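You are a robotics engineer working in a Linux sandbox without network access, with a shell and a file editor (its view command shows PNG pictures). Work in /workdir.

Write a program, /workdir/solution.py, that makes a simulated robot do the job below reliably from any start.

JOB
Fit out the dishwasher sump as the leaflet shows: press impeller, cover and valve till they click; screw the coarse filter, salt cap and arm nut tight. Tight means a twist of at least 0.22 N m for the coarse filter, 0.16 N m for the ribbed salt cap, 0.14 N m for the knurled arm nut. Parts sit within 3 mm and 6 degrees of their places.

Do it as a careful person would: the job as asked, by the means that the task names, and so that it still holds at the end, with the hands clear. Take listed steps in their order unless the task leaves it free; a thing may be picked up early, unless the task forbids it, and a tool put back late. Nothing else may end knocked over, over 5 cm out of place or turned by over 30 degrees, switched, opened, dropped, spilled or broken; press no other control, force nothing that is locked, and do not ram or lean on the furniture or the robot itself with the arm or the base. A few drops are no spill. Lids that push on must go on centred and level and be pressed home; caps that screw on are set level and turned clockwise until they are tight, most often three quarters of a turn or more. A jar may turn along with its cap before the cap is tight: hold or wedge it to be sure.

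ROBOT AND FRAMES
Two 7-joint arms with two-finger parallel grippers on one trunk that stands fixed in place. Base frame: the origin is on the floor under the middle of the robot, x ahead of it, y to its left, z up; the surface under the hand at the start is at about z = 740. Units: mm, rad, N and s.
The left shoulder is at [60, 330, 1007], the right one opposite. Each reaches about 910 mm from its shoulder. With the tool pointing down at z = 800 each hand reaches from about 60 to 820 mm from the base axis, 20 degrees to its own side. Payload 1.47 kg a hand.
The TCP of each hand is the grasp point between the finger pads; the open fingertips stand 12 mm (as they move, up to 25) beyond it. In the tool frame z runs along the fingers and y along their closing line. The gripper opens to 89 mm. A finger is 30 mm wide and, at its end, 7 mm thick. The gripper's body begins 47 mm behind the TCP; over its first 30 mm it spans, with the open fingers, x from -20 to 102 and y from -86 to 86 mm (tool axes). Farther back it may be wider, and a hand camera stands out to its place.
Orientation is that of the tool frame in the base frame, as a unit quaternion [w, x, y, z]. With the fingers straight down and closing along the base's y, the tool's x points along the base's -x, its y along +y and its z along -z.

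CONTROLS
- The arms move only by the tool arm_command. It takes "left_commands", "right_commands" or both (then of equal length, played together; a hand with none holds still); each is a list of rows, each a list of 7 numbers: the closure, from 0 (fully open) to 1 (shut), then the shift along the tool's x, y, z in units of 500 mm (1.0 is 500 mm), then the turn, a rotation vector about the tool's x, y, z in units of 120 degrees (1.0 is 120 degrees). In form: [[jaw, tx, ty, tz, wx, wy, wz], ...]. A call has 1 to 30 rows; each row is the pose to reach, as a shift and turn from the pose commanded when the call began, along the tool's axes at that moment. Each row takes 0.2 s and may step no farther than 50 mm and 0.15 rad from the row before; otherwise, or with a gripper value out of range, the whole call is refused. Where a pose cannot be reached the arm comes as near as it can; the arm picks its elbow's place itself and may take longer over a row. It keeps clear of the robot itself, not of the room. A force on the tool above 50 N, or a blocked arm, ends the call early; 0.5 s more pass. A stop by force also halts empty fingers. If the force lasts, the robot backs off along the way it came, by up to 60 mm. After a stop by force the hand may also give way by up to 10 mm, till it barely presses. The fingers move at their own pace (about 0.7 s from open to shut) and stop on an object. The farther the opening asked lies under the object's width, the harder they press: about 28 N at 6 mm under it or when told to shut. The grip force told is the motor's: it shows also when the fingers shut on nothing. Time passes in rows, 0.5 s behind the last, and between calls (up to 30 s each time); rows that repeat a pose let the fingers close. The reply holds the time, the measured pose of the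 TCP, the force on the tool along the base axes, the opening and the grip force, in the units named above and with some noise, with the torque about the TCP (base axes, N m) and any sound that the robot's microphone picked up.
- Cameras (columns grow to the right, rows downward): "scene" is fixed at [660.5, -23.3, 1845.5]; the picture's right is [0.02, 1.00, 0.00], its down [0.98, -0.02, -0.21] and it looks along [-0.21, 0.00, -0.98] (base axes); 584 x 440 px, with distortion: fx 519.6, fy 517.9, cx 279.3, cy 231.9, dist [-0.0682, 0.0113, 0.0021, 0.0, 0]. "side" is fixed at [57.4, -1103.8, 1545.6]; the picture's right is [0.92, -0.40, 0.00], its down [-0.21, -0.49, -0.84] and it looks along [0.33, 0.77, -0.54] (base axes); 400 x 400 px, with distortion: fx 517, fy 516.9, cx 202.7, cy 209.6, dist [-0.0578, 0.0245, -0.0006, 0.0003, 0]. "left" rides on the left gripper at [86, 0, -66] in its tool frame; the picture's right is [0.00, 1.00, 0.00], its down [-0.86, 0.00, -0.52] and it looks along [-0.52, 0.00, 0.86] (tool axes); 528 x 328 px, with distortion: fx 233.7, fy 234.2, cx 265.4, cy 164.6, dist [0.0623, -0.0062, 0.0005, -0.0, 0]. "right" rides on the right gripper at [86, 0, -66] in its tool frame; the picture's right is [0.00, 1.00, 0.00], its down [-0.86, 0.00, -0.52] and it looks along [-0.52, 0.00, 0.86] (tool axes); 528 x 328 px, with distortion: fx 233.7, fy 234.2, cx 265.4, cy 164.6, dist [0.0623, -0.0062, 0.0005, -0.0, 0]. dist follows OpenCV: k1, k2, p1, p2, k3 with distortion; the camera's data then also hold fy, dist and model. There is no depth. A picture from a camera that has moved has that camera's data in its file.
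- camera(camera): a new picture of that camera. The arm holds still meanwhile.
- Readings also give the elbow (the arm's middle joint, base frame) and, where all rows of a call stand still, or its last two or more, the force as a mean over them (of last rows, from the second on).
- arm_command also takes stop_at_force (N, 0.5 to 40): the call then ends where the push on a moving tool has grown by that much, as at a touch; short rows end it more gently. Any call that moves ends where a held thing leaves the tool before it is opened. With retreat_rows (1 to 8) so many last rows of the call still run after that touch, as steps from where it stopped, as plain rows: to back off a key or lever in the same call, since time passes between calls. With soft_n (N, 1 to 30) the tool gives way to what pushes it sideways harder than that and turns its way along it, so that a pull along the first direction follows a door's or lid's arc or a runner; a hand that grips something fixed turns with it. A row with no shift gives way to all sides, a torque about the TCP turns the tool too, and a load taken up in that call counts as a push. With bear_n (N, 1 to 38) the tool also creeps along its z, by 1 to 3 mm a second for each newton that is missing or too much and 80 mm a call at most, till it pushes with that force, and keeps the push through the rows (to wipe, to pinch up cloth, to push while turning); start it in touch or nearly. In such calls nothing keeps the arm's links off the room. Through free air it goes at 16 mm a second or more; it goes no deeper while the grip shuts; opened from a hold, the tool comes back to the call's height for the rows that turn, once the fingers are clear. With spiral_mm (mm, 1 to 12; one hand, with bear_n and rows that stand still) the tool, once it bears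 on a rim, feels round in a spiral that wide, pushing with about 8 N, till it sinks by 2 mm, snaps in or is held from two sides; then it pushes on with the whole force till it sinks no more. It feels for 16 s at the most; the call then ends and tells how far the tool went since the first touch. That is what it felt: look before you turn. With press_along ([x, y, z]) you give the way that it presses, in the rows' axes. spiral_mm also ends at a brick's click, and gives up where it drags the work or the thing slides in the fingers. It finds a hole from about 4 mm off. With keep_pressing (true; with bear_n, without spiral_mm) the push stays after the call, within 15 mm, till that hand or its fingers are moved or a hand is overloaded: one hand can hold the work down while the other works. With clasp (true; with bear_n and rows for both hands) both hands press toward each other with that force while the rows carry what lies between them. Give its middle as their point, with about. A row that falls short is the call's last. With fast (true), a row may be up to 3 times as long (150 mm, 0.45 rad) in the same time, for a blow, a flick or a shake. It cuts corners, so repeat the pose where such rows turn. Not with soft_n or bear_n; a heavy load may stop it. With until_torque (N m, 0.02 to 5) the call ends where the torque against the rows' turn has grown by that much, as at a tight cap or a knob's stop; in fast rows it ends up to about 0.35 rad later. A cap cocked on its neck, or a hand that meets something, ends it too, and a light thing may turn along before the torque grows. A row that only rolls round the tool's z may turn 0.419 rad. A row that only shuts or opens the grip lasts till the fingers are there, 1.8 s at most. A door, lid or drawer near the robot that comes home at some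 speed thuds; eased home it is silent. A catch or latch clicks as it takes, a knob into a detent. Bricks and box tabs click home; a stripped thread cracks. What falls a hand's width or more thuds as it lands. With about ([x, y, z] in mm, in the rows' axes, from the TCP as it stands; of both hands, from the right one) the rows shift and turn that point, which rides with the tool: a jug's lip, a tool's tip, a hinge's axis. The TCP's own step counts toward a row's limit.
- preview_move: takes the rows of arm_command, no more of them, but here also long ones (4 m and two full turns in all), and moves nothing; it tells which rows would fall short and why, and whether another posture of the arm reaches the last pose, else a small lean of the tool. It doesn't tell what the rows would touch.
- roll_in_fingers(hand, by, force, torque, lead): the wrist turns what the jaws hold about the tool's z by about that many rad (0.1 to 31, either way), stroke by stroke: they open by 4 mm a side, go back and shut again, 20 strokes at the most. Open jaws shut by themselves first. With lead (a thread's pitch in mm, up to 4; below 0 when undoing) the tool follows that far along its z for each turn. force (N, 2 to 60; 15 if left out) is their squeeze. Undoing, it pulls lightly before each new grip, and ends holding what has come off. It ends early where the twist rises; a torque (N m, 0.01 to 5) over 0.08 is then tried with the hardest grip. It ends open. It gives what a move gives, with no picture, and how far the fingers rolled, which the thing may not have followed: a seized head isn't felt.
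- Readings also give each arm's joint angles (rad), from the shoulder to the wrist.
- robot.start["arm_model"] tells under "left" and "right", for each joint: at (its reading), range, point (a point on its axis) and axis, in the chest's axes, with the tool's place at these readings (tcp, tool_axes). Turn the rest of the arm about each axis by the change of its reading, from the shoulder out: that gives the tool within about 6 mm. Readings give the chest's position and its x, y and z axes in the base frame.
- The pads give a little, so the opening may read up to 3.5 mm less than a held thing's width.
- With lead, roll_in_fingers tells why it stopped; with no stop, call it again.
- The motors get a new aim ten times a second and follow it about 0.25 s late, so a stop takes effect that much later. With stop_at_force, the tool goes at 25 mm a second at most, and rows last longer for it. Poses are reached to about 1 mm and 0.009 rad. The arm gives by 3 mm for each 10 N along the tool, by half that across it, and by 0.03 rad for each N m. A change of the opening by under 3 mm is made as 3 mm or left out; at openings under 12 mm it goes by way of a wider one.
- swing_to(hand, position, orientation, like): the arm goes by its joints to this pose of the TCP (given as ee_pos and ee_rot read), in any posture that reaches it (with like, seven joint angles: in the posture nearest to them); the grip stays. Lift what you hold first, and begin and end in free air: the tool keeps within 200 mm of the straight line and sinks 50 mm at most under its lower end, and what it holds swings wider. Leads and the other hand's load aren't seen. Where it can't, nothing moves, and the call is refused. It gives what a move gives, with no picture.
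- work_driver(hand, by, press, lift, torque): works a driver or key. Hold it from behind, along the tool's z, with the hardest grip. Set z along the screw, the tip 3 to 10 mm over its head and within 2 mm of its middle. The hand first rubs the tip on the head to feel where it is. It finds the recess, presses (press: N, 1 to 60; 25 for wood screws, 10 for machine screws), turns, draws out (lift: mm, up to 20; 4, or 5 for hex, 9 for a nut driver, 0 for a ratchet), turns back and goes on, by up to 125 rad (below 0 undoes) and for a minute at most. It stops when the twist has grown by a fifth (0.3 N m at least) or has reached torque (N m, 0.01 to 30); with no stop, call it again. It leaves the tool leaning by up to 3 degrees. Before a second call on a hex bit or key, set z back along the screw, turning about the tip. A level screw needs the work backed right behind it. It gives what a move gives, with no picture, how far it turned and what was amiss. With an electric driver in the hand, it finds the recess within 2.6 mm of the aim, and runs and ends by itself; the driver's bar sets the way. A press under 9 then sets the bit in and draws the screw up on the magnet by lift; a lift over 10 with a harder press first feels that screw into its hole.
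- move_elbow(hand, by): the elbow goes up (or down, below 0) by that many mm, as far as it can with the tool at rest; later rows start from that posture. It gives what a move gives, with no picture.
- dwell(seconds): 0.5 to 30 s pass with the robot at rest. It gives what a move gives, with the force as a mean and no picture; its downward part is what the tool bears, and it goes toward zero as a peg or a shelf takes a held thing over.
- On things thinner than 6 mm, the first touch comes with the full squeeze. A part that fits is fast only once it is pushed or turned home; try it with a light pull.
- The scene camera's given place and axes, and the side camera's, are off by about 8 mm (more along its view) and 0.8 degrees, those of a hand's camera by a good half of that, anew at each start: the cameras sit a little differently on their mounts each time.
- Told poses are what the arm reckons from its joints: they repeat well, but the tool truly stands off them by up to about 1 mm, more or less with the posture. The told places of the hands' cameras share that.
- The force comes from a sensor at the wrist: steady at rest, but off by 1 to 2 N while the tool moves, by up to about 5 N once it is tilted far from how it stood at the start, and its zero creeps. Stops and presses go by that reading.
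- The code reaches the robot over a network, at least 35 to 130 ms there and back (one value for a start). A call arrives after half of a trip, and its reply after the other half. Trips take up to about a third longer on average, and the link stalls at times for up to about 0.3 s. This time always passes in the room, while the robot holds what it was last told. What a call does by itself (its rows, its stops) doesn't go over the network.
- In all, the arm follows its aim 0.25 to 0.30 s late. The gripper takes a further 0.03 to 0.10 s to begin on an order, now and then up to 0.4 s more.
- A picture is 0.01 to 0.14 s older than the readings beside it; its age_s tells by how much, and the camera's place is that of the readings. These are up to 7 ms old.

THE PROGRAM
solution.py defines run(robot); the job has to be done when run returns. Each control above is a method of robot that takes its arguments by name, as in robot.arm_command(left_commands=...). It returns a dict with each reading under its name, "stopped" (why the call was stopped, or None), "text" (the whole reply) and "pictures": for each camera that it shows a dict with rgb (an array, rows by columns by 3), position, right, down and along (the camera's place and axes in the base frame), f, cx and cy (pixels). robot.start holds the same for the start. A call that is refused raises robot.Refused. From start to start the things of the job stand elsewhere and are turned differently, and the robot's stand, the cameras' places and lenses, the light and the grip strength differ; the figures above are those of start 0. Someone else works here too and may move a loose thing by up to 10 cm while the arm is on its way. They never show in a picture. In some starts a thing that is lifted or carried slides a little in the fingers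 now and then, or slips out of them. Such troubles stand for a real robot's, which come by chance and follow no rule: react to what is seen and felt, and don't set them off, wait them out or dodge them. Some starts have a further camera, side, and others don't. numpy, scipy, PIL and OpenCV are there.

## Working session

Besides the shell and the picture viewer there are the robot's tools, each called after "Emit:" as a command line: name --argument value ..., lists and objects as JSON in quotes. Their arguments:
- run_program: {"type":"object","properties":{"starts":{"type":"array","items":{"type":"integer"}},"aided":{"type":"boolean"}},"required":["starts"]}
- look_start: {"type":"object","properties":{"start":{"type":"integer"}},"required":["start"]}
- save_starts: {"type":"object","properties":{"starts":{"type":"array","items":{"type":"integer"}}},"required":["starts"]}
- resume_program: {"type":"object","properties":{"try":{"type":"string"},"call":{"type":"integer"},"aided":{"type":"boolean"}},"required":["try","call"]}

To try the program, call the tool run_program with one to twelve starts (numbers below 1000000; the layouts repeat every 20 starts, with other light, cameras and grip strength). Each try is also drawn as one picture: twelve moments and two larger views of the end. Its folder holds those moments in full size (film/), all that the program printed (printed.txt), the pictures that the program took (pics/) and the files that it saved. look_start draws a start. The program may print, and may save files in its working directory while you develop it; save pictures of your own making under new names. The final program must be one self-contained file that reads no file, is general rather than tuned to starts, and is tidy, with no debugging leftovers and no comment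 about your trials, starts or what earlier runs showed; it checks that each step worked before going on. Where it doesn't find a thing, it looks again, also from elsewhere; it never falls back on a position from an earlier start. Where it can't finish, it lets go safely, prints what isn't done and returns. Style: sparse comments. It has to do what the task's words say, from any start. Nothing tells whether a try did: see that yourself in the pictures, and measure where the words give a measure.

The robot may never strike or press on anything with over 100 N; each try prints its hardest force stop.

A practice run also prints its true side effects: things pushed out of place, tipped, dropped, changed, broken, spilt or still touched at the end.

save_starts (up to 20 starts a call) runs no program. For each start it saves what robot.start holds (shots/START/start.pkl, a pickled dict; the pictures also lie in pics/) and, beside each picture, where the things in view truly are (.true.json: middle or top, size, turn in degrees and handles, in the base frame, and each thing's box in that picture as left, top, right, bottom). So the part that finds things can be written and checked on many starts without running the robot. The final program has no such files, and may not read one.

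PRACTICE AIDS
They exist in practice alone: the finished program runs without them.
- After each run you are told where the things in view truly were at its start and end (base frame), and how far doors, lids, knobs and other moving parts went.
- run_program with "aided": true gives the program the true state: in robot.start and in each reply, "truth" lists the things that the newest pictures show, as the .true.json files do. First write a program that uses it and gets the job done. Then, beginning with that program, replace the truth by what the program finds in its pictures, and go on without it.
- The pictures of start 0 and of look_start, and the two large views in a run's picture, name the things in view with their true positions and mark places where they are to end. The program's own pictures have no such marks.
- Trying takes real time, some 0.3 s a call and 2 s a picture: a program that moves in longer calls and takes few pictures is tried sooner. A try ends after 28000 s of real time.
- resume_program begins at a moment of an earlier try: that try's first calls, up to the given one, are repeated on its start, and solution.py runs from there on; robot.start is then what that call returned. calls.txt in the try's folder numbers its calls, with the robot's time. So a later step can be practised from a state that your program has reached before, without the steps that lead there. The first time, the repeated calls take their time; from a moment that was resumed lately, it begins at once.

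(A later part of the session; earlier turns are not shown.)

```bash
cd /workdir/dev; cat src/a_model.py src/b_vision.py
```

```text
"""Fits out the dishwasher sump in the order of the leaflet. Units: mm, rad, N, N m."""
from contextlib import suppress
from dataclasses import dataclass

import cv2
import numpy as np
from scipy.ndimage import gaussian_filter1d
from scipy.spatial.transform import Rotation

UP = np.array([0.0, 0.0, 1.0])
TABLE = 740.0
BOARD_HALF = np.array([160.0, 430.0])
BOARD_THICK = 22.0
DECK_HALF = np.array([85.0, 130.0])
DECK_HEIGHT = 50.0
CHAMFER = 0.6
WRIST_SWING = 2.45
PART_IN_TOOL = np.array([[0, 1, 0], [1, 0, 0], [0, 0, -1.0]])

# Places on the housing, from the middle of its deck.
PORT, WELL, SUMP, NECK, TOWER = (53, 30), (51, 90), (-33, 64), (-46, -92), (12, -30)

# Red over green, green over blue, log brightness over the board's; then their spreads.
COLOURS = {
    "red": ((0.40, 0.05, 0.3), (0.15, 0.08, 1.0)),
    "orange": ((0.30, 0.17, 0.1), (0.13, 0.09, 1.0)),
    "yellow": ((0.08, 0.22, 0.4), (0.07, 0.10, 1.0)),
    "green": ((-0.11, 0.025, 0.0), (0.055, 0.035, 0.9)),
    "cream": ((0.03, 0.06, 1.0), (0.04, 0.03, 0.6)),
    "white": ((0.02, 0.03, 0.9), (0.04, 0.04, 0.7)),
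    "grey": ((0.01, 0.02, 0.2), (0.04, 0.04, 0.6)),
    "steel": ((0.01, 0.02, 0.6), (0.06, 0.06, 1.5)),
    "black": ((0.03, 0.05, -0.9), (0.07, 0.08, 0.9)),
}


class Trouble(Exception):
    """A step went wrong in a way that another attempt may mend."""


def rot_z(angle):
    c, s = np.cos(angle), np.sin(angle)
    return np.array([[c, -s, 0], [s, c, 0], [0, 0, 1.0]])


def rotvec(matrix):
    return Rotation.from_matrix(matrix).as_rotvec()


def turned(vector):
    return cv2.Rodrigues(np.asarray(vector, float))[0]


def wrap(angle, period=2 * np.pi):
    return (angle + period / 2) % period - period / 2


def flat(vector):
    return np.linalg.norm(np.asarray(vector)[..., :2], axis=-1)


def tool(yaw, lean=0.0):
    """Fingers down with the camera toward yaw; lean tips the fingers toward the camera."""
    return rot_z(yaw) @ turned([0, -lean, 0]) @ np.diag([1.0, -1.0, -1.0])


def fingertip(opening):
    """How far the fingertips stand beyond the TCP."""
    return np.sqrt(55 ** 2 - (opening / 2 - 9) ** 2) - 30


def finger_points(opening, side):
    tip, inner = fingertip(opening), opening / 2
    profile = [(inner, tip), (inner + 7, tip), (inner + 13, tip - 25), (inner + 22, tip - 38),
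               (inner + 42, -47), (inner, -47)]
    return np.array([(x, side * y, z) for y, z in profile for x in (-15, 0, 15)])


def hand_points(opening):
    """Points on the outside of the gripper and its camera, in the tool frame."""
    body = [(x, y, -47) for x in (-20, 20) for y in (-50, -25, 0, 25, 50)]
    body += [(x, y, z) for x in (50, 76, 102) for y in (-25, 0, 25) for z in (-47, -95)]
    body += [(x, y, -150) for x, y in ((-85, 0), (0, 60), (0, -60))]
    return np.vstack([finger_points(opening, 1), finger_points(opening, -1), body])


def ring(radius, height, wall=0, middle=(0, 0)):
    """Edge points as (point, tangent, normal); with a normal, only shown where that wall is seen."""
    angle = np.linspace(0, 2 * np.pi, 4 * int(4 + radius / 4), endpoint=False)
    out = np.c_[np.cos(angle), np.sin(angle), 0 * angle]
    return np.stack([np.r_[middle, height] + radius * out, np.cross(UP, out), wall * out], axis=1)


def stroke(start, end, height, spacing=7):
    start, end = np.r_[start, height], np.r_[end, height]
    length = flat(end - start)
    count = int(length / spacing) + 1
    return np.array([(start + (end - start) * (k + 0.5) / count, (end - start) / length, np.zeros(3))
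                     for k in range(count)])


def rectangle(half, height, middle=(0, 0), spacing=7):
    corners = np.array([(1, 1), (-1, 1), (-1, -1), (1, -1), (1, 1)]) * half + middle
    return np.vstack([stroke(a, b, height, spacing) for a, b in zip(corners, corners[1:])])


class Shape:
    """How a thing looks: its edges, a ring of points in its colour, the turn that repeats it,
    and the prisms (half sizes, bottom, top) with which it hides its own edges."""

    def __init__(self, edges, colour, patch, period=0.0, bulk=()):
        self.edges, self.colour, self.period, self.bulk = np.vstack(edges), colour, period, bulk
        self.patch = ring(*patch)[::2, 0]
        self.size = flat(self.edges[:, 0]).max()
        self.spin = 0.1 if period else 0.0


def disc(radius, height, colour, hole=0.0):
    edges = [ring(radius, height - CHAMFER), ring(radius, 0, 1)]
    if hole:
        edges.append(ring(hole, height - CHAMFER))
    if height < hole:
        edges.append(ring(hole, 0, -1))
    return Shape(edges, colour, ((radius + hole) / 2, height))


HOUSING = Shape([rectangle(DECK_HALF, 0), rectangle((45.4, 61.7), 4, SUMP, 12),
                 rectangle((42.7, 59), 4, SUMP, 12), ring(29.5, 0, 0, SUMP), ring(8.7, 0, 0, PORT),
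                 ring(22, 8, 0, WELL), ring(18, 8, 0, WELL), ring(21.5, 18, 0, NECK), ring(17, 18, 0, NECK),
                 ring(15, 34, 0, TOWER), ring(7, 59, 0, TOWER)], "steel", (55, 0), 2 * np.pi)


@dataclass(eq=False)
class Part:
    name: str
    shape: Shape
    half: tuple           # half sizes in plan; one number for a round part
    height: float
    width: float          # across the grip, which lies along the part's x
    grip: float           # fingertips over the part's foot
    place: tuple
    entry: float          # foot over the deck where it first meets the housing
    rest: float           # the same where it rests before it is pressed or screwed
    seat: float           # the same when fitted
    fit: str = "lay"      # or "press" or "screw"
    torque: float = 0.0
    pitch: float = 0.0
    offset: float = 0.0   # of the grip from the middle, for a part taken by its wall
    stand: float = 0.0    # height of its rests on the board
    foot: np.ndarray = None
    yaw: float = 0.0
    play: np.ndarray = None     # how far it was seen beside the middle of its place
    lost_at: np.ndarray = None  # where to look for it after a mishap
    placed: bool = False
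    fitted: bool = False

    @property
    def depth(self):
        """How far its foot hangs under the TCP."""
        return self.grip + fingertip(self.width)

    @property
    def key(self):
        """The direction in which the fingers must close, if there is one."""
        return self.yaw if self.shape.period else None

    def solid(self, foot, yaw):
        return foot + self.height * UP, yaw, self.half, foot[2]


def kit():
    """The parts in the order of the leaflet."""
    valve = Shape([ring(10.9, 28.3), ring(11.5, 15, 1), ring(8.3, 0, 1)], "red", (6, 28.7))
    impeller = Shape([ring(16.1, 0.8), ring(5.9, 23.7)], "white", (3, 24), bulk=[((6,), 0, 24)])
    micro = Shape([ring(28.6, 45.6), ring(25.6, 45.6), ring(28.6, 0, 1)], "steel", (27, 46))
    plate = Shape([rectangle((42, 58), 3), ring(33.5, 12), ring(29.3, 12)]
                  + [rectangle((11.6, 2.6), 21.6, (0, y), 2.5) for y in (-48, 48)], "steel", (31.4, 12), np.pi)
    coarse = Shape([ring(33, 38.8), ring(21.2, 39.1), ring(23.2, 0.5, 1)]
                   + [stroke((x, -25), (x, 25), 55.3, 4) for x in (-4.2, 4.2)], "green", (27, 40), np.pi,
                   [((3.5, 28), 40, 56), ((31,), 37, 40)])
    spray = Shape([stroke((21.2 * x, 15 * y), (9.2 * x, 115 * y), 13.3) for x in (-1, 1) for y in (-1, 1)]
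                  + [stroke((-6, y), (6, y), 13.3, 2.5) for y in (-125, 125)] + [ring(7.8, 14)], "grey", (18, 14), np.pi)
    return [
        Part("check valve", valve, (11.5,), 28.7, 22.4, 19, PORT, 0, -15, -16, "press"),
        Part("pump impeller", impeller, (16,), 24, 12, 15.5, WELL, 8, -6, -7, "press"),
        Part("micro filter", micro, (28.6,), 46, 57, 38, SUMP, 0, -34, -34),
        Part("pump cover", disc(25.9, 22, "cream"), (26,), 22, 51.2, 8, WELL, 17, 1, 0, "press"),
        Part("seal ring", disc(28.2, 4, "orange", 22.5), (28,), 4, 11.6, 0.8, NECK, 18, 16.4, 0, offset=22.2),
        Part("flat filter", plate, (42, 58), 22, 66.8, 4.5, SUMP, 12, 0, 0, stand=8),
        Part("ribbed salt cap", disc(27.2, 19, "grey"), (27,), 19, 54, 6, NECK, 18, 11, 5, "screw", 0.16, 3),
        Part("coarse filter", coarse, (33,), 56, 10, 42.5, SUMP, 12, -21.5, -23.3, "screw", 0.22),
        Part("bearing ring", disc(16.15, 7, "white", 7.4), (16,), 7, 32, 1, TOWER, 73, 34, 34),
        Part("short spray arm", spray, (21, 125), 14, 42, 2.5, TOWER, 73, 41, 41),
        Part("thrust washer", disc(13, 4, "yellow", 7.5), (13,), 4, 26, 0.6, TOWER, 73, 55, 55),
        Part("knurled arm nut", disc(14.7, 18, "black"), (14.6,), 18, 29.8, 5, TOWER, 73, 67, 60,
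             "screw", 0.14, 1.5),
    ]
def plan_gap(points, solid):
    """The distance in plan from an upright prism, given as (middle of top, yaw, half sizes, bottom)."""
    top, yaw, half, _ = solid
    local = (points - top) @ rot_z(yaw)
    if len(half) == 1:
        return flat(local) - half[0]
    return (np.abs(local[..., :2]) - half).max(axis=-1)


def chroma(rgb):
    total = rgb.sum(axis=-1) + 30
    return (rgb[..., 0] - rgb[..., 1]) / total, (rgb[..., 1] - rgb[..., 2]) / total


def is_blue(rgb):
    red, green = chroma(rgb)
    return (red < -0.035) & (green < -0.02) & (red + green < -0.08)


class View:
    """A picture and its camera; that of a hand also knows the tool's pose and hides the fingers."""

    def __init__(self, picture, arm=None):
        self.rgb = picture["rgb"].astype(np.float32)
        self.focal = np.array([picture["f"], picture.get("fy", picture["f"])])
        self.centre = np.array([picture["cx"], picture["cy"]])
        self.distortion = picture.get("dist", np.zeros(5))
        self.origin = np.array(picture["position"], float)
        self.axes = np.array([picture["right"], picture["down"], picture["along"]]).T
        self.mount = np.zeros(6)
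        self.frame = np.pad(np.ones(np.array(self.rgb.shape[:2]) - 10, np.uint8), 5)
        self.usable = self.frame.copy()
        blue = self.rgb[is_blue(self.rgb)]
        self.light = np.median(blue.mean(axis=1)) if len(blue) > 2000 else 80.0
        smooth = cv2.GaussianBlur(self.rgb, (0, 0), 0.7)
        self.faintest = np.clip(1.7 * np.percentile(np.linalg.norm(smooth[:, 2:] - smooth[:, :-2], axis=2), 30), 2, 4)
        if arm:
            self.mount, self.opening = arm.mount, arm.opening
            self.tool_rot = self.axes @ arm.camera_axes.T
            self.tool_pos = self.origin - self.tool_rot @ arm.camera_place - arm.bias * UP
            for side in (1, -1):
                finger = self.project(self.tool_pos + finger_points(arm.opening, side) @ self.tool_rot.T)
                hull = cv2.convexHull(finger.round().astype(np.int32))
                cv2.fillConvexPoly(self.usable, hull, 0)
                cv2.polylines(self.usable, [hull], True, 0, 7)

    def project(self, points, mount=None):
        mount = self.mount if mount is None else mount
        local = (points - self.origin - self.axes @ mount[:3]) @ (self.axes @ turned(mount[3:]))
        x, y = (np.clip(local[..., k] / np.maximum(local[..., 2], 1), -2, 2) for k in (0, 1))
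        k1, k2, p1, p2, k3 = self.distortion
        r2 = x * x + y * y
        held = np.minimum(r2, 2.5)
        gain = 1 + held * (k1 + held * (k2 + held * k3))
        return self.centre + self.focal * np.stack([x * gain + 2 * p1 * x * y + p2 * (r2 + 2 * x * x),
                                                    y * gain + 2 * p2 * x * y + p1 * (r2 + 2 * y * y)], axis=-1)

    def sample(self, pixels):
        """The colours at a 2D array of pixels, and whether each may be used."""
        pixels = pixels.astype(np.float32)
        return (cv2.remap(self.rgb, pixels, None, cv2.INTER_CUBIC, borderMode=cv2.BORDER_REPLICATE),
                cv2.remap(self.usable, pixels, None, cv2.INTER_NEAREST) > 0)

    def plan(self, xs, ys, height):
        """The picture as it would lie on a level plane."""
        return self.sample(self.project(np.stack(np.broadcast_arrays(xs[:, None], ys, height), axis=-1)))

    def shows(self, points, solids=()):
        pixels = self.project(points)[None].astype(np.float32)
        framed, free = (cv2.remap(mask, pixels, None, cv2.INTER_NEAREST)[0] > 0 for mask in (self.frame, self.usable))
        seen = free | framed & (np.abs((points - self.tool_pos) @ self.tool_rot[:, 1]) < self.opening / 2 - 0.5)
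        rise = (self.origin - points) / (self.origin - points)[:, 2:]
        for solid in solids:
            room = solid[0][2] - points[:, 2]
            heights = np.linspace(np.maximum(solid[3] - points[:, 2], 0), room, 6)
            crossed = (plan_gap(points + heights[..., None] * rise, solid) < 2).any(axis=0)
            seen &= ~(crossed & (room > 4.5))
        return seen

    def likeness(self, rgb, colour):
        features = np.stack([*chroma(rgb), np.log(np.maximum(rgb.mean(axis=-1), 5) / self.light)], axis=-1)
        middle, spread = COLOURS[colour]
        return np.exp(-0.5 * (((features - middle) / spread) ** 2).sum(axis=-1))

    def edges_near(self, points, tangents, window):
        """For each point the nearest marked edge across its tangent: pixel, normal, and if there is one."""
        pixels = self.project(points)
        normals = (self.project(points + 0.5 * tangents) - pixels)[:, ::-1] * (1, -1)
        normals /= np.linalg.norm(normals, axis=1, keepdims=True) + 1e-9
        steps = np.arange(-window - 2, window + 2.1, 0.5)
        across, along = pixels[:, None] + steps[:, None] * normals[:, None], normals[:, None, ::-1] * (1, -1)
        left, middle, right = (self.sample(across + k * along)[0] for k in (-1, 0, 1))
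        slope = np.linalg.norm(gaussian_filter1d(left + 2 * middle + right, 1.0, axis=1, order=1), axis=2) / 2
        skew = np.linalg.norm(gaussian_filter1d(left - right, 1.0, axis=1), axis=2)[:, 4:-4] / 2
        before, at, after = slope[:, 3:-5], slope[:, 4:-4], slope[:, 5:-3]
        peaks = (at >= before) & (at > after) & (at > self.faintest) & (skew < 0.4 * at)
        merit = peaks * np.sqrt(at) * np.exp(-(steps[4:-4] / window) ** 2)
        best = np.arange(len(points)), merit.argmax(axis=1)
        bend = np.minimum((before - 2 * at + after)[best], -1e-6)
        shift = steps[4:-4][best[1]] + 0.25 * (before - after)[best] / bend
        return pixels + shift[:, None] * normals, normals, merit.max(axis=1) > 0


@dataclass
class Sighting:
    foot: np.ndarray
    rot: np.ndarray
    shown: float = 0.0    # share of the thing's edges that lie in view
    support: float = 0.0  # share of those that the picture has
    colour: float = 0.0
    matches: tuple = None

    @property
    def yaw(self):
        return np.arctan2(self.rot[1, 0], self.rot[0, 0])

    @property
    def tilt(self):
        return np.arccos(min(self.rot[2, 2], 1))

    @property
    def score(self):
        return self.support * min(self.shown / 0.5, 1) * min(self.colour / 0.7, 1) ** 0.3


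def robust_solve(residuals, values, spread, scale):
    """Least squares that ignores outliers; each value is drawn toward zero, less the wider its spread."""
    values, free = values.copy(), np.flatnonzero(spread)
    for _ in range(4):
        miss = residuals(values)
        slopes = np.array([(residuals(values + 1e-4 * np.eye(len(values))[k]) - miss) / 1e-4 for k in free])
        weighted = slopes / (1 + (miss / scale) ** 2) / (2 * scale) ** 2
        pull = spread[free] ** -2.0
        values[free] -= np.linalg.solve(weighted @ slopes.T + np.diag(pull), weighted @ miss + pull * values[free])
    return values


def fit(view, shape, foot, rot, spread, solids=(), windows=(4, 3, 2, 1.5), pivot=0.0):
    """Moves a shape onto the picture's edges; spread is its freedom along and about its own axes."""
    def pose(values):
        new = rot @ turned(values[3:])
        return foot + rot @ (values[:3] + pivot * UP) - pivot * new[:, 2], new

    def residuals(values):
        origin, axes = pose(values)
        return ((view.project(origin + model @ axes.T) - pixels) * normals).sum(axis=1)

    values = np.zeros(6)
    for window in windows:
        origin, axes = pose(values)
        points, tangents, walls = (shape.edges @ axes.T).transpose(1, 0, 2)
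        points = points + origin
        facing = (walls * (view.origin - points)).sum(axis=1) >= 25 * np.linalg.norm(walls, axis=1)
        own = [(origin + top * UP, Sighting(origin, axes).yaw, half, origin[2] + low) for half, low, top in shape.bulk]
        seen = facing & view.shows(points, [*solids, *own])
        pixels, normals, found = view.edges_near(points, tangents, window)
        model, pixels, normals = (a[seen & found] for a in (shape.edges[:, 0], pixels, normals))
        if len(model) < 8:
            return Sighting(origin, axes, seen.sum() / facing.sum())
        values = robust_solve(residuals, values, np.array(spread, float), window / 5)
    origin, axes = pose(values)
    patch = origin + shape.patch @ axes.T
    likeness = view.likeness(view.sample(view.project(patch)[None])[0][0], shape.colour)[view.shows(patch, solids)]
    return Sighting(origin, axes, seen.sum() / facing.sum(), (np.abs(residuals(values)) < 0.8).sum() / seen.sum(),
                    np.median(likeness) if len(likeness) else 0.0, (model, pixels, normals))


def candidates(view, shape, middle, span, count=4):
    """Likely poses (foot, yaw) of an upright shape within span of middle, at its height."""
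    cell = max(1.0, shape.size / 40)
    margin = int(shape.size / cell) + 2
    xs, ys = (c + cell * np.arange(-int(s / cell) - margin, int(s / cell) + margin + 1) for c, s in zip(middle, span))
    edges = shape.edges[~shape.edges[:, 2].any(axis=1)]
    edges = edges[::len(edges) // 64 + 1]
    layers = {}
    for height in set(edges[:, 0, 2]):
        rgb, usable = view.plan(xs, ys, middle[2] + height)
        rgb = cv2.GaussianBlur(rgb, (0, 0), 0.7)
        dx, dy = np.gradient(rgb, axis=(0, 1))
        twice = ((dx + 1j * dy) ** 2).sum(axis=2) * usable / ((dx * dx + dy * dy).sum(axis=2) + 60)
        for sector in range(8):
            layer = (-twice * np.exp(-1j * sector * np.pi / 4)).real.astype(np.float32)
            layers[height, sector] = cv2.GaussianBlur(layer, (0, 0), 0.8)
    rgb, usable = view.plan(xs, ys, middle[2] + shape.patch[0, 2])

    def mean_at(points, maps):
        cells = np.round(points[:, :2] / cell).astype(int) + margin
        return sum(m[i:i + len(xs) - 2 * margin:2, j:j + len(ys) - 2 * margin:2] for (i, j), m in zip(cells, maps)) / len(cells)

    colour = mean_at(shape.patch, [view.likeness(rgb, shape.colour) * usable] * len(shape.patch))
    yaws = np.arange(0, shape.period + 1e-6, 2 * cell / shape.size)
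    scores = []
    for yaw in yaws:
        sectors = np.round((np.arctan2(edges[:, 1, 1], edges[:, 1, 0]) + yaw) * 8 / np.pi).astype(int) % 8
        scores.append(mean_at(edges[:, 0] @ rot_z(yaw).T, [layers[k] for k in zip(edges[:, 0, 2], sectors)]))
    best_yaw, score = yaws[np.argmax(scores, axis=0)], np.max(scores, axis=0) * np.minimum(colour + 0.05, 0.4)
    found = []
    for _ in range(count):
        i, j = np.unravel_index(score.argmax(), score.shape)
        found.append((np.array([xs[margin + 2 * i], ys[margin + 2 * j], middle[2]]), best_yaw[i, j]))
        score[max(i - 3, 0):i + 4, max(j - 3, 0):j + 4] = -1
    return found


def calibrate(views, sightings, deck_height):
    """The hand camera's true seat on its mount, from views of the housing with the hand turned."""
    guess = np.r_[np.mean([s.foot[:2] for s in sightings], axis=0), deck_height]

    def residuals(values):
        origin, axes = guess + np.r_[values[6:8], 0], rot_z(sightings[0].yaw + values[8])
        return np.concatenate([((view.project(origin + model @ axes.T, values[:6]) - pixels) * normals).sum(axis=1)
                               for view, (model, pixels, normals) in zip(views, [s.matches for s in sightings])])

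    values = np.zeros(9)
    for scale in (5, 1, 0.4):
        values = robust_solve(residuals, values, np.array([4, 4, 4, 0.01, 0.01, 0.01, 20, 20, 0.1]), scale)
    return values[:6], guess + np.r_[values[6:8], 0], sightings[0].yaw + values[8]


def find_board(views):
    """The blue board's middle and yaw, and the share of it that shows."""
    cell, height = 5.0, TABLE + BOARD_THICK
    grid = np.arange(-750, 751, cell)
    plans = [view.plan(grid + 550, grid, height) for view in views]
    blue = np.max([is_blue(rgb) & usable for rgb, usable in plans], axis=0).astype(np.float32)
    size = (2 * BOARD_HALF[::-1] / cell).astype(int) + 1
    results = []
    for yaw in np.radians(np.arange(-30, 31, 2)):
        spin = cv2.getRotationMatrix2D((len(grid) // 2, len(grid) // 2), -np.degrees(yaw), 1)
        straight = cv2.warpAffine(blue, spin, blue.shape)
        share = cv2.blur(straight, tuple(size - 4)) + cv2.blur(straight, tuple(size))
        score = cv2.GaussianBlur(share - cv2.blur(straight, tuple(size + 12)), (0, 0), 2)
        i, j = np.unravel_index(score.argmax(), score.shape)
        results.append((score[i, j], rot_z(yaw) @ [grid[i], grid[j], height] + [550, 0, 0], yaw, share[i, j] / 2))
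    return max(results, key=lambda r: r[0])[1:]


def search(view, shape, middle, span, spread, solids=(), windows=(4, 3, 2, 1.5), known=()):
    """Sightings of an upright shape around middle and at known poses, the best first."""
    sightings = [fit(view, shape, foot, rot_z(yaw), spread, solids, windows)
                 for foot, yaw in [*candidates(view, shape, middle, span), *known]]
    return sorted(sightings, key=lambda s: -s.score)
```

```bash
cd /workdir/dev; cat src/c_arm.py src/d_bench.py
```

```text
class Linkage:
    """The arm's kinematics, to foresee where the elbow will go."""

    def __init__(self, start, side):
        model = start["arm_model"][side]
        origin, axes = np.array(start["chest position"]), np.array(start["chest axes"])
        self.zero = np.array(model["at"])
        self.points = np.array(model["point"]) @ axes + origin
        self.axes = np.array(model["axis"]) @ axes
        self.axes /= np.linalg.norm(self.axes, axis=1, keepdims=True)
        self.tcp = np.array(model["tcp"]) @ axes + origin
        self.tool = Rotation.from_matrix((np.array(model["tool_axes"]) @ axes).T).as_matrix()

    def forward(self, joints):
        rot, shift, points, axes = np.eye(3), np.zeros(3), [], []
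        for point, axis, angle in zip(self.points, self.axes, joints - self.zero):
            points.append(rot @ point + shift)
            axes.append(rot @ axis)
            step = turned(axis * angle)
            shift, rot = shift + rot @ (point - step @ point), rot @ step
        return rot @ self.tcp + shift, rot @ self.tool, np.array(points), np.array(axes)

    def solve(self, joints, pos, rot, locked=None):
        joints = np.array(joints, float)
        for _ in range(30):
            p, r, points, axes = self.forward(joints)
            miss = np.r_[pos - p, 300 * cv2.Rodrigues(rot @ r.T)[0].ravel()]
            if np.linalg.norm(miss) < 2:
                break
            jac = np.vstack([np.cross(axes, p - points).T, 300 * axes.T])
            if locked is not None:
                jac[:, locked] = 0
            step = np.linalg.solve(jac.T @ jac + 50 * np.eye(7), jac.T @ miss)
            joints += step / max(1, np.abs(step).max() / 0.2)
        return joints

    def outermost(self, joints, poses):
        """How far to its side the elbow's housing gets while the tool follows the poses."""
        reach = []
        for pos, rot in poses:
            joints = self.solve(joints, pos, rot)
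            _, _, points, axes = self.forward(joints)
            reach.append(abs(points[3][1]) + 80 * abs(axes[3][1]) + 50)
        return max(reach)


class Arm:
    def __init__(self, robot, side):
        self.robot, self.side = robot, side
        self.sign = 1 if side == "left" else -1
        self.linkage = Linkage(robot.start, side)
        self.shoulder = self.linkage.points[0]
        self.mount = np.zeros(6)
        self.bias = 0.0
        self.jaw = 0.0
        self.load, self.hold = None, None
        self.heard = ""
        self.read(robot.start)
        camera = View(robot.start["pictures"][side])
        self.camera_place = self.rot.T @ (camera.origin - self.pos)
        self.camera_axes = self.rot.T @ camera.axes

    def read(self, reply):
        def get(name):
            return np.array(reply[f"{self.side}_{name}"], float)

        self.reply = reply
        self.pos, self.joints = get("ee_pos") - self.bias * UP, get("joint angles")
        self.rot = Rotation.from_quat(np.roll(get("ee_rot"), -1)).as_matrix()
        self.force, self.torque = get("wrist_force"), get("torque")
        self.opening, self.squeeze = float(get("grip_width")), float(get("finger_force"))
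        self.heard += "".join(t for t in reply["text"].splitlines() if t.startswith("heard"))
        return reply

    def bearing(self, pos):
        return np.arctan2(*(pos - self.shoulder)[1::-1])

    @property
    def yaw(self):
        """The camera's direction, counted on the turn that the wrist is on."""
        rough = self.bearing(self.pos) + self.sign * self.joints[6]
        return rough + wrap(np.arctan2(self.rot[1, 0], self.rot[0, 0]) - rough)

    def ceiling(self, pos):
        """The greatest height at which the upright tool gets to this spot."""
        out = max(np.linalg.norm((pos - self.shoulder)[:2]) - 76, 0)
        return self.shoulder[2] - 247 + np.sqrt(max(643 ** 2 - out ** 2, 0))

    def within_reach(self, pos):
        pos = np.array(pos, float)
        while self.ceiling(pos) < pos[2]:
            pos -= rot_z(self.bearing(pos)) @ [5, 0, 0]
        return pos

    def look(self):
        return View(self.robot.camera(camera=self.side)["pictures"][self.side], self)

    def command(self, rows, **options):
        rows = [[float(v) for v in row] for row in rows]
        return self.read(self.robot.arm_command(**{f"{self.side}_commands": rows}, **options))

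    def follow(self, poses, step=35.0, **options):
        """Runs through the poses in rows no longer than step; tells whether it got to the last."""
        poses = poses + poses[-1:]
        for _ in range(12):
            path = [(self.pos, self.rot)]
            for goal, axes in poses:
                (pos, rot), turn = path[-1], rotvec(path[-1][1].T @ axes)
                count = int(max(np.linalg.norm(goal - pos) / step, np.linalg.norm(turn) / 0.14)) + 1
                path += [(pos + (goal - pos) * t, rot @ turned(turn * t)) for t in np.arange(1, count + 1) / count]
            rows = [np.r_[self.jaw, self.rot.T @ (p - self.pos) / 500, rotvec(self.rot.T @ r) / np.radians(120)]
                    for p, r in path[1:15]]
            stopped, poses = self.command(rows, **options)["stopped"], path[15:]
            if stopped and (self.load or "left the tool" not in stopped):
                return False
            if stopped:
                poses = path[min(range(len(rows) + 1), key=lambda k: np.linalg.norm(path[k][0] - self.pos)):]
            if not poses:
                return True
        return False

    def line(self, pos, rot=None, **options):
        return self.follow([(pos, self.rot if rot is None else rot)], **options)

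    def nudge(self, way, force, steps, unloaded):
        """Small steps along way until the tool pushes with the force; it yields to what pushes it aside."""
        for _ in range(steps):
            felt = self.force - unloaded
            if -felt @ way > force:
                return
            self.line(self.pos + 0.8 * way + 0.15 * (felt - (felt @ way) * way))

    def settle(self, pos, rot, within=0.6):
        """Closes in on a pose; the last misses are only halved, since the joints move in steps."""
        for _ in range(4):
            miss, turn = pos - self.pos, rotvec(self.rot.T @ rot)
            if np.linalg.norm(miss) < within and np.linalg.norm(turn) < 0.012:
                return
            self.line(pos - miss * 0.5 * (np.linalg.norm(miss) < 1.5),
                      rot if np.linalg.norm(turn) > 0.012 else self.rot @ turned(turn / 2), step=12)
        if np.linalg.norm(pos - self.pos) > 2.5:
            raise Trouble(f"the {self.side} hand did not get to its place")

    def rise(self, by):
        """Straight up, also out of a push that has left the arm's aim under the tool."""
        goal = self.pos + by * UP
        for _ in range(3):
            if not self.line(goal, step=20):
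                raise Trouble(f"the {self.side} hand was stopped as it rose")
            if self.pos[2] > goal[2] - 2:
                return

    def jaws(self, opening):
        self.jaw = float(np.clip(1 - opening / 89, 0, 1))
        self.command([[self.jaw] + [0] * 6])

    def open_for(self, part):
        """Has the next move open the jaws a little wider than the part."""
        self.jaw = 1 - (part.width + (8 if part.offset else 14)) / 89

    def holds(self, part):
        return abs(self.opening - part.width) < 2 and self.squeeze > 10

    def release(self):
        part, self.load = self.load, None
        self.bear(1, 3)
        self.jaws(part.width + 10)

    def bear(self, force, rows=6, **options):
        self.command([[self.jaw] + [0] * 6] * rows, bear_n=force, **options)

    def lower(self, height, force=6):
        """Creeps down until the tool bears, or is plainly under the height where it should."""
        for _ in range(4):
            before = self.pos[2]
            self.bear(force, int(np.clip((before - height) / (0.38 * force) + 4, 4, 30)))
            if before - self.pos[2] < 0.7 or self.force[2] > force / 2 or self.pos[2] < height - 4:
                return

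    def twist(self, angle, torque, pace):
        """Turns clockwise with a light push; tells whether the twist rose to the torque."""
        turns = np.arange(pace, angle + pace, pace)[:30]
        self.command([[self.jaw, 0, 0, 0, 0, 0, t / np.radians(120)] for t in turns],
                     bear_n=4, until_torque=torque + max(self.torque[2], 0))
        return "torque" in (self.reply["stopped"] or "")

    def tuck_elbow(self, poses, limit):
        """Swivels the elbow first if the poses would take it out beyond the limit."""
        if self.linkage.outermost(self.joints, poses) <= limit:
            return
        postures = []
        for swivel in (0.0, -0.3, 0.3, -0.6):
            guess = self.joints + (self.joints[2] - swivel) * np.array([1, 0, -1, 0, 0, 0, 0])
            postures.append(self.linkage.solve(guess, self.pos, self.rot, locked=2))
        best = min(postures, key=lambda q: max(self.linkage.outermost(q, poses), limit - 10))
        if abs(best[2] - self.joints[2]) > 0.08:
            self.read(self.robot.swing_to(
                hand=self.side, position=(self.pos + self.bias * UP).tolist(), like=best.tolist(),
                orientation=np.roll(Rotation.from_matrix(self.rot).as_quat(), 1).tolist()))
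class Bench:
    """What stands where, and hand poses and paths that keep clear of it."""

    def __init__(self, parts):
        self.parts = parts
        self.board, self.board_yaw = None, 0.0
        self.deck, self.deck_yaw = None, 0.0
        self.rests = []

    @property
    def floor(self):
        return self.deck[2] - DECK_HEIGHT

    def on_deck(self, place, height=0.0):
        return self.deck + rot_z(self.deck_yaw) @ np.r_[place, height]

    def on_board(self, points):
        return (points - self.board) @ rot_z(self.board_yaw)

    def move_deck(self, middle, yaw):
        self.deck[:2], turn = middle[:2], wrap(yaw - self.deck_yaw)
        self.deck_yaw += turn
        for part in self.parts:
            if part.placed:
                part.foot, part.yaw = self.on_deck(part.place, part.seat), part.yaw + turn

    def housing_shape(self):
        """The housing with the round parts that it already holds."""
        edges = [p.shape.edges + [np.r_[p.place, p.seat], np.zeros(3), np.zeros(3)]
                 for p in self.parts if p.fitted and p.fit != "lay" and not p.shape.period]
        return Shape([HOUSING.edges] + edges, HOUSING.colour, (55, 0), HOUSING.period)

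    def solids(self, without=()):
        fixed = [((0, 0), 0, DECK_HALF), ((25, -141), -12, (12, 12)), (SUMP, 4, (46, 62)), (WELL, 8, (22,)),
                 (NECK, 18, (22,)), (TOWER, 34, (18,)), (TOWER, 59, (7,)), (TOWER, 73, (4,))]
        return ([(self.on_deck(place, top), self.deck_yaw, half, self.floor) for place, top, half in fixed]
                + [p.solid(p.foot, p.yaw) for p in self.parts if p.foot is not None and p not in without])

    def taken(self, part, foot, without):
        """Whether something else is known to be where the part seems to be."""
        if foot[2] < self.floor + DECK_HEIGHT / 2:
            return any(plan_gap(foot, s) < min(part.half) / 2 and s[3] < self.floor + 30 for s in self.solids(without))
        return any(p.fitted and flat(p.foot - foot) < 12 and abs(p.shape.size - part.shape.size) < 6
                   for p in self.parts)

    def clearance(self, points, without=()):
        """The least gap to the things, to the leaflet behind the board and to the walls beside it."""
        local = self.on_board(points)
        gaps = [BOARD_HALF[0] + 25 + 0.6 * (points[:, 2] - TABLE) - local[:, 0],
                BOARD_HALF[1] + 130 - np.abs(local[:, 1])]
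        gaps += [np.maximum(plan_gap(points, s), points[:, 2] - s[0][2]) for s in self.solids(without)]
        return min(gap.min() for gap in gaps)

    @staticmethod
    def load_points(arm):
        if arm.load is None:
            return np.zeros((0, 3))
        hy, hx = arm.load.half[0], arm.load.half[-1]
        return arm.hold + np.array([(x, y, 0) for x in np.linspace(-hx, hx, 2 * int(hx / 12) + 3)
                                    for y in np.linspace(-hy, hy, 2 * int(hy / 12) + 3)])

    def clear_height(self, arm, spot, rot):
        """The height of the TCP at which the hand and its load graze what stands at this spot."""
        body = np.vstack([hand_points(arm.opening), hand_points(89 * (1 - arm.jaw)), self.load_points(arm)])
        points = np.r_[spot[:2], 0] + body @ rot.T
        heights = [self.floor - points[:, 2].min()]
        for solid in self.solids([arm.load]):
            near = plan_gap(points, solid) < 22
            if near.any():
                heights.append(solid[0][2] - points[near, 2].min())
        return max(heights)

    def travel(self, arm, pos, yaw):
        """Up, across at a height that clears everything, and down to the pose."""
        start, start_yaw = arm.pos, arm.yaw
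        count = int(max(flat(pos - start) / 30, abs(yaw - start_yaw) / 0.13)) + 1
        share = np.arange(count + 1) / count
        spots = start + share[:, None] * (pos - start)
        rots = [tool(start_yaw + t * (yaw - start_yaw)) for t in share]
        needed = np.array([self.clear_height(arm, s, r) for s, r in zip(spots, rots)])
        tallest = max([0] + [p.height for p in self.parts if not p.placed and p is not arm.load])
        hanging = arm.hold[2] if arm.load else fingertip(0)
        height = max(needed.max() + 15, self.floor + tallest + hanging + 8, min(start[2], pos[2]))
        level = np.linspace(max(start[2], height), max(pos[2], height), count + 1)
        level = np.maximum(np.minimum(level, [arm.ceiling(s) for s in spots]), needed + 6)
        poses = [(np.r_[s[:2], z], r) for s, z, r in zip(spots, level, rots)]
        if level[0] > start[2] + 2:
            arm.rise(level[0] - start[2])
        arm.tuck_elbow(poses[1::2] + [(pos, rots[-1])], arm.sign * self.board[1] + BOARD_HALF[1] + 140)
        if not arm.follow(poses[1:] + poses[-1:] + [(pos, rots[-1])]):
            raise Trouble(f"the {arm.side} hand was stopped on its way")
        if np.linalg.norm(arm.pos - pos) > 3:
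            arm.settle(pos, rots[-1], within=2)

    def best_yaw(self, arm, foot, part=None, key=None, liked=None):
        """(gap, yaw) for the open hand at a part's foot; with key, the fingers close along that."""
        middle = arm.bearing(foot)
        liked = arm.yaw if liked is None else liked
        if key is None:
            options = middle + np.radians(np.arange(-135, 136, 15))
        else:
            options = [y for y in key + np.pi * (np.arange(-3, 3) + 0.5) if abs(y - middle) < 2.6]
        body = hand_points(part.width + 14) - (0, part.offset, part.depth) if part else hand_points(0) - 24 * UP
        gaps = [(self.clearance(foot + body @ tool(y).T, [part]), y) for y in options]
        return max(gaps, key=lambda g: min(g[0], 10) - abs(g[1] - liked))

    def free_spot(self, arms, near, part=None):
        """A place on the board where these hands can set the part down and take it, or touch the board."""
        room = part.half if part else (15,)
        xs, ys = (np.arange(-h + r + 8, h - r - 7, 12) for h, r in zip(BOARD_HALF, (room[0], room[-1])))
        grid = np.stack(np.broadcast_arrays(xs[:, None], ys, 0), axis=-1).reshape(-1, 3)
        spots = self.board + grid @ rot_z(self.board_yaw).T
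        outline = (ring(room[0], 0) if len(room) == 1 else rectangle(room, 0))[:, 0] @ rot_z(self.board_yaw).T
        gaps = np.min([plan_gap(spots[:, None] + outline, s) for s in self.solids([part]) + self.rests], axis=(0, 2))
        key = self.board_yaw if part and part.shape.period else None
        for spot in sorted(spots[gaps > 14], key=lambda s: flat(s - near)):
            if all(self.reaches(a, spot + 130 * UP) and self.best_yaw(a, spot, part, key)[0] > 8 for a in arms):
                return spot
        raise Trouble("there is no free spot on the board")

    def reaches(self, arm, pos):
        return arm.ceiling(pos) > pos[2] and arm.sign * self.on_board(pos)[1] > -170
```

```bash
cd /workdir/dev; cat src/e_lookout.py
```

```text
class Lookout:
    """Finds the board, the housing and the parts, and keeps the bench's record of them true."""

    def __init__(self, robot, arms, bench):
        self.robot, self.arms, self.bench = robot, arms, bench

    def park(self, arm):
        """To the end of the board, looking along it."""
        spot = arm.within_reach(self.bench.board + rot_z(self.bench.board_yaw) @ [0, arm.sign * 335, 195])
        if np.linalg.norm(arm.pos - spot) > 10:
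            self.bench.travel(arm, spot, arm.sign * np.pi / 2)

    def go(self, arm, pos, yaw):
        self.park(self.arms[arm is self.arms[0]])
        self.bench.travel(arm, pos, yaw)

    def look_from(self, arm, pos, yaw):
        pos = np.r_[pos[:2], max(pos[2], self.bench.clear_height(arm, pos, tool(yaw)) + 15)]
        self.go(arm, arm.within_reach(pos), yaw)
        return arm.look()

    def find_bench(self):
        bench = self.bench
        views = [View(picture) for picture in self.robot.start["pictures"].values()]
        for turn in (0.8, 0.8, 0):
            board, yaw, share = find_board(views)
            if share > 0.5:
                bench.board, bench.board_yaw = board, yaw
                bench.deck, bench.deck_yaw = board + DECK_HEIGHT * UP, yaw
                return
            for arm in self.arms if turn else ():
                arm.line(arm.pos, tool(arm.yaw - turn * np.sign(arm.yaw)))
                views += [arm.look(), View(self.robot.camera(camera="scene")["pictures"]["scene"])]
        raise Trouble("the kit board is not to be seen")

    def survey(self):
        bench, options = self.bench, []
        if bench.board is None:
            self.find_bench()
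        for arm in self.arms[::-1]:
            arm.jaw = 0.0
            self.calibrate(arm)
            self.park(arm)
            view, half = arm.look(), bench.board + rot_z(bench.board_yaw) @ [0, arm.sign * 260, 0]
            for part in bench.parts:
                options += self.sightings(view, part, half, (180, 190), {0, part.stand})
        for part in self.assign(options, bench.parts):
            part.lost_at = bench.board
            with suppress(Trouble):
                self.hunt(part, bench.board)
        bench.rests = [p.solid(p.foot, p.yaw) for p in bench.parts if p.stand and p.foot is not None]
        for arm in self.arms[::-1]:
            self.touch_board(arm)

    def calibrate(self, arm):
        """Finds the housing and, from its looks with the hand turned, how the camera sits."""
        bench, views, sightings = self.bench, [], []
        for height, turn in ((150, -1.6), (115, 1.6), (190, 0.8), (190, -2.2), (130, 0)):
            pos = arm.within_reach(bench.deck + height * UP)
            self.go(arm, pos, arm.bearing(pos) + arm.sign * turn)
            view = arm.look()
            best = max((search(view, HOUSING, bench.deck + dz * UP, (120, 120), (20, 20, 6, 0.015, 0.015, 0.1),
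                               windows=(7, 5, 4, 3, 2))[0] for dz in (-8, 0, 8)), key=lambda s: s.score)
            if best.score < 0.6:
                continue
            views.append(view)
            sightings.append(best)
            bench.move_deck(best.foot, best.yaw)
            if len(views) < 2:
                continue
            for _ in range(2):
                arm.mount[:], middle, yaw = calibrate(views, sightings, bench.deck[2])
                bench.move_deck(middle, yaw)
                sightings = [fit(v, HOUSING, bench.deck, rot_z(yaw), (2, 2, 1, 0.003, 0.003, 0.01), bench.solids(),
                                 (3, 2, 1.5)) for v in views]
            if min(s.support for s in sightings) > 0.65:
                return
            views, sightings = views[-1:], [best]
        raise Trouble("the housing is not to be seen")

    def touch_board(self, arm):
        """Learns how far the arm's told height is off."""
        bench = self.bench
        spot = bench.free_spot([arm], bench.board + rot_z(bench.board_yaw) @ [-30, arm.sign * 170, 0])
        arm.jaw = 1.0
        self.review(self.look_from(arm, spot + 110 * UP, bench.best_yaw(arm, spot)[1]))
        spot = bench.free_spot([arm], spot)
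        self.go(arm, spot + (fingertip(0) + 14) * UP, bench.best_yaw(arm, spot)[1])
        arm.lower(spot[2] + fingertip(0))
        bias = arm.pos[2] - fingertip(0) - bench.floor
        arm.rise(25)
        if abs(bias) > 10:
            raise Trouble("the board is not where it seemed to be")
        arm.bias += bias
        arm.pos = arm.pos - bias * UP

    def follow_housing(self, view, extra=()):
        """Brings the housing's pose up to date from this view; tells whether it shows there."""
        bench, shape = self.bench, self.bench.housing_shape()
        solids, spread = bench.solids() + list(extra), (2, 2, 0.3, 0.002, 0.002, 0.015)
        seen = max((fit(view, shape, bench.on_deck(shift), rot_z(bench.deck_yaw), spread, solids, (5, 3, 2, 1.5))
                    for shift in ((0, 0), (2.5, 0), (-2.5, 0), (0, 2.5), (0, -2.5))), key=lambda s: s.support)
        if seen.support < 0.6:
            foot, yaw = candidates(view, shape, bench.deck, (110, 110))[0]
            seen = fit(view, shape, foot, rot_z(yaw), (5, 5, 0.3, 0.002, 0.002, 0.05), extra, (7, 5, 3, 2, 1.5))
            if seen.support < 0.5 or seen.shown < 0.35:
                return False
        bench.move_deck(seen.foot, seen.yaw)
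        return True

    def sightings(self, view, part, middle, span, levels):
        """Likely places of the part around middle, at these heights over the board."""
        return [(seen, part) for level in levels
                for seen in search(view, part.shape, np.r_[middle[:2], self.bench.floor + level], span,
                                   (3, 3, 4, 0, 0, part.shape.spin)) if seen.score > 0.5]

    def assign(self, options, parts):
        """Gives each part the best of its sightings that no other thing takes up; returns those left over."""
        left = list(parts)
        for seen, part in sorted(options, key=lambda o: -o[0].score):
            if part in left and not self.bench.taken(part, seen.foot, left):
                part.foot, part.yaw = seen.foot, seen.yaw
                left.remove(part)
        return left

    def review(self, view):
        """Follows the loose parts that this view shows to have moved."""
        bench, moved = self.bench, []
        for part in bench.parts:
            if part.foot is not None and not part.placed:
                seen = fit(view, part.shape, part.foot, rot_z(part.yaw), (3, 3, 3, 0, 0, part.shape.spin),
                           bench.solids([part]), (6, 4, 3, 2, 1.5))
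                if seen.shown > 0.6 and seen.score < 0.45:
                    moved.append(part)
        self.assign([s for p in moved for s in self.sightings(view, p, p.foot, (115, 115), {0, p.stand})], moved)

    def in_place(self, view, part, level):
        """The best sighting of the part in its place on the housing, at about this level."""
        bench, shape = self.bench, part.shape
        foot, spread = bench.on_deck(part.place, level), (2, 2, 3, 0.05, 0.05, shape.spin)
        solids = bench.solids(bench.parts[:bench.parts.index(part) + 1] if part.place == SUMP else [part])
        return max((fit(view, shape, foot, rot_z(bench.deck_yaw + turn), spread, solids)
                    for turn in np.arange(0, shape.period + 0.01, 6 / shape.size)), key=lambda s: s.score)

    def sits(self, view, part):
        """Whether the view shows the laid part right in its place."""
        seat = self.bench.on_deck(part.place, part.seat)
        if part.offset:
            grid = np.arange(-42, 43.0)
            rgb, usable = view.plan(seat[0] + grid, seat[1] + grid, seat[2] + part.height / 2)
            radii = np.hypot(grid, grid[:, None])[usable & (view.likeness(rgb, part.shape.colour) > 0.3)]
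            return len(radii) > 200 and np.mean(np.abs(radii - flat(part.shape.patch[0])) > 7) < 0.06
        seen = self.in_place(view, part, part.seat)
        part.play = (seen.foot - seat) * (1, 1, 0)
        return (seen.score > 0.45 and np.linalg.norm(seen.foot - seat) < 2.8 and seen.tilt * min(part.half) < 1.5
                and abs(wrap(seen.yaw - self.bench.deck_yaw, np.pi)) < 0.06)

    def hunt(self, part, near):
        """Looks for a part from several sides: around near, then over the whole board."""
        bench, part.placed = self.bench, False
        stations = [(near, turn) for turn in (1.2, -1.2, 0)]
        stations += [(bench.board + rot_z(bench.board_yaw) @ [0, y, 0], turn)
                     for y in (-280, 0, 280) for turn in (-1.5, 1.5)]
        for middle, turn in stations:
            arm = min(self.arms, key=lambda a: flat(middle - a.shoulder))
            pos, arm.jaw, part.foot = np.r_[middle[:2], bench.floor + 190], 0.0, None
            view = self.look_from(arm, pos, arm.bearing(pos) + arm.sign * turn)
            self.review(view)
            if flat(middle - bench.deck) < 200 and self.follow_housing(view):
                seen = self.in_place(view, part, min(part.rest, part.seat + 7))
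                part.placed = self.sits(view, part) if part.fit == "lay" else seen.score > 0.6
                if part.placed or seen.score > 0.6 and not part.offset:
                    part.foot, part.yaw = seen.foot, seen.yaw
                    return
            if not self.assign(self.sightings(view, part, middle, (200, 200), {0, part.stand, DECK_HEIGHT}), [part]):
                with suppress(Trouble):
                    return self.locate(arm, part)
        part.foot = None
        raise Trouble(f"the {part.name} is not to be seen")

    def locate(self, arm, part):
        """Takes a close look at the part, which leaves the open hand just above it."""
        bench = self.bench
        arm.open_for(part)
        for _ in range(3):
            aim = part.foot
            view = self.look_from(arm, aim + (part.height + 70) * UP, bench.best_yaw(arm, aim, part, part.key)[1])
            self.review(view)
            if flat(part.foot - aim) > 10:
                continue
            solids, spin = bench.solids([part]), part.shape.spin
            seen = search(view, part.shape, aim, (20, 20), (3, 3, 4, 0, 0, spin), solids, known=[(aim, part.yaw)])[0]
            if seen.score < 0.48:
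                break
            for level in bench.floor + np.array([0, part.stand, DECK_HEIGHT]):
                if abs(seen.foot[2] - level) < 3:
                    foot = seen.foot + (view.origin - seen.foot) * (level - seen.foot[2]) / (view.origin - seen.foot)[2]
                    seen = fit(view, part.shape, foot, seen.rot, (3, 3, 0, 0, 0, spin), solids, (3, 2, 1.5))
            part.foot, part.yaw = seen.foot, seen.yaw
            if flat(part.foot - aim) < 10:
                return
        raise Trouble(f"the {part.name} is not where it was")

    def line_up(self, arm):
        """Sees how the held part hangs and where the housing is; returns the part's turn in the fingers."""
        view, part = arm.look(), arm.load
        rot, foot = view.tool_rot @ PART_IN_TOOL, view.tool_pos + view.tool_rot @ arm.hold
        windows, spin = (6, 4, 3, 2, 1.5), part.shape.spin / 2
        loose = fit(view, part.shape, foot, rot, (1.5, 3, 4, 0.1, 0.03, spin), (), windows, part.grip)
        tight, slid = (fit(view, part.shape, foot - drop * UP, rot, (1, 2 if part.offset else 0, 3, 0, 0, spin), (), windows)
                       for drop in (0, 6))
        tight = slid if slid.support > tight.support + 0.1 else tight
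        if not self.follow_housing(view, [part.solid(tight.foot, tight.yaw)]):
            raise Trouble("the housing is not to be seen")
        if loose.support > max(tight.support + 0.15, 0.65) and loose.tilt > 0.15:
            raise Trouble(f"the {part.name} has tipped in the fingers")
        if tight.support < 0.3:
            return 0.0
        hold = view.tool_rot.T @ (tight.foot - view.tool_pos)
        arm.hold = hold if hold[2] > arm.hold[2] + 2.5 else np.r_[hold[:2], arm.hold[2]]
        return rotvec(rot.T @ tight.rot)[2]
```

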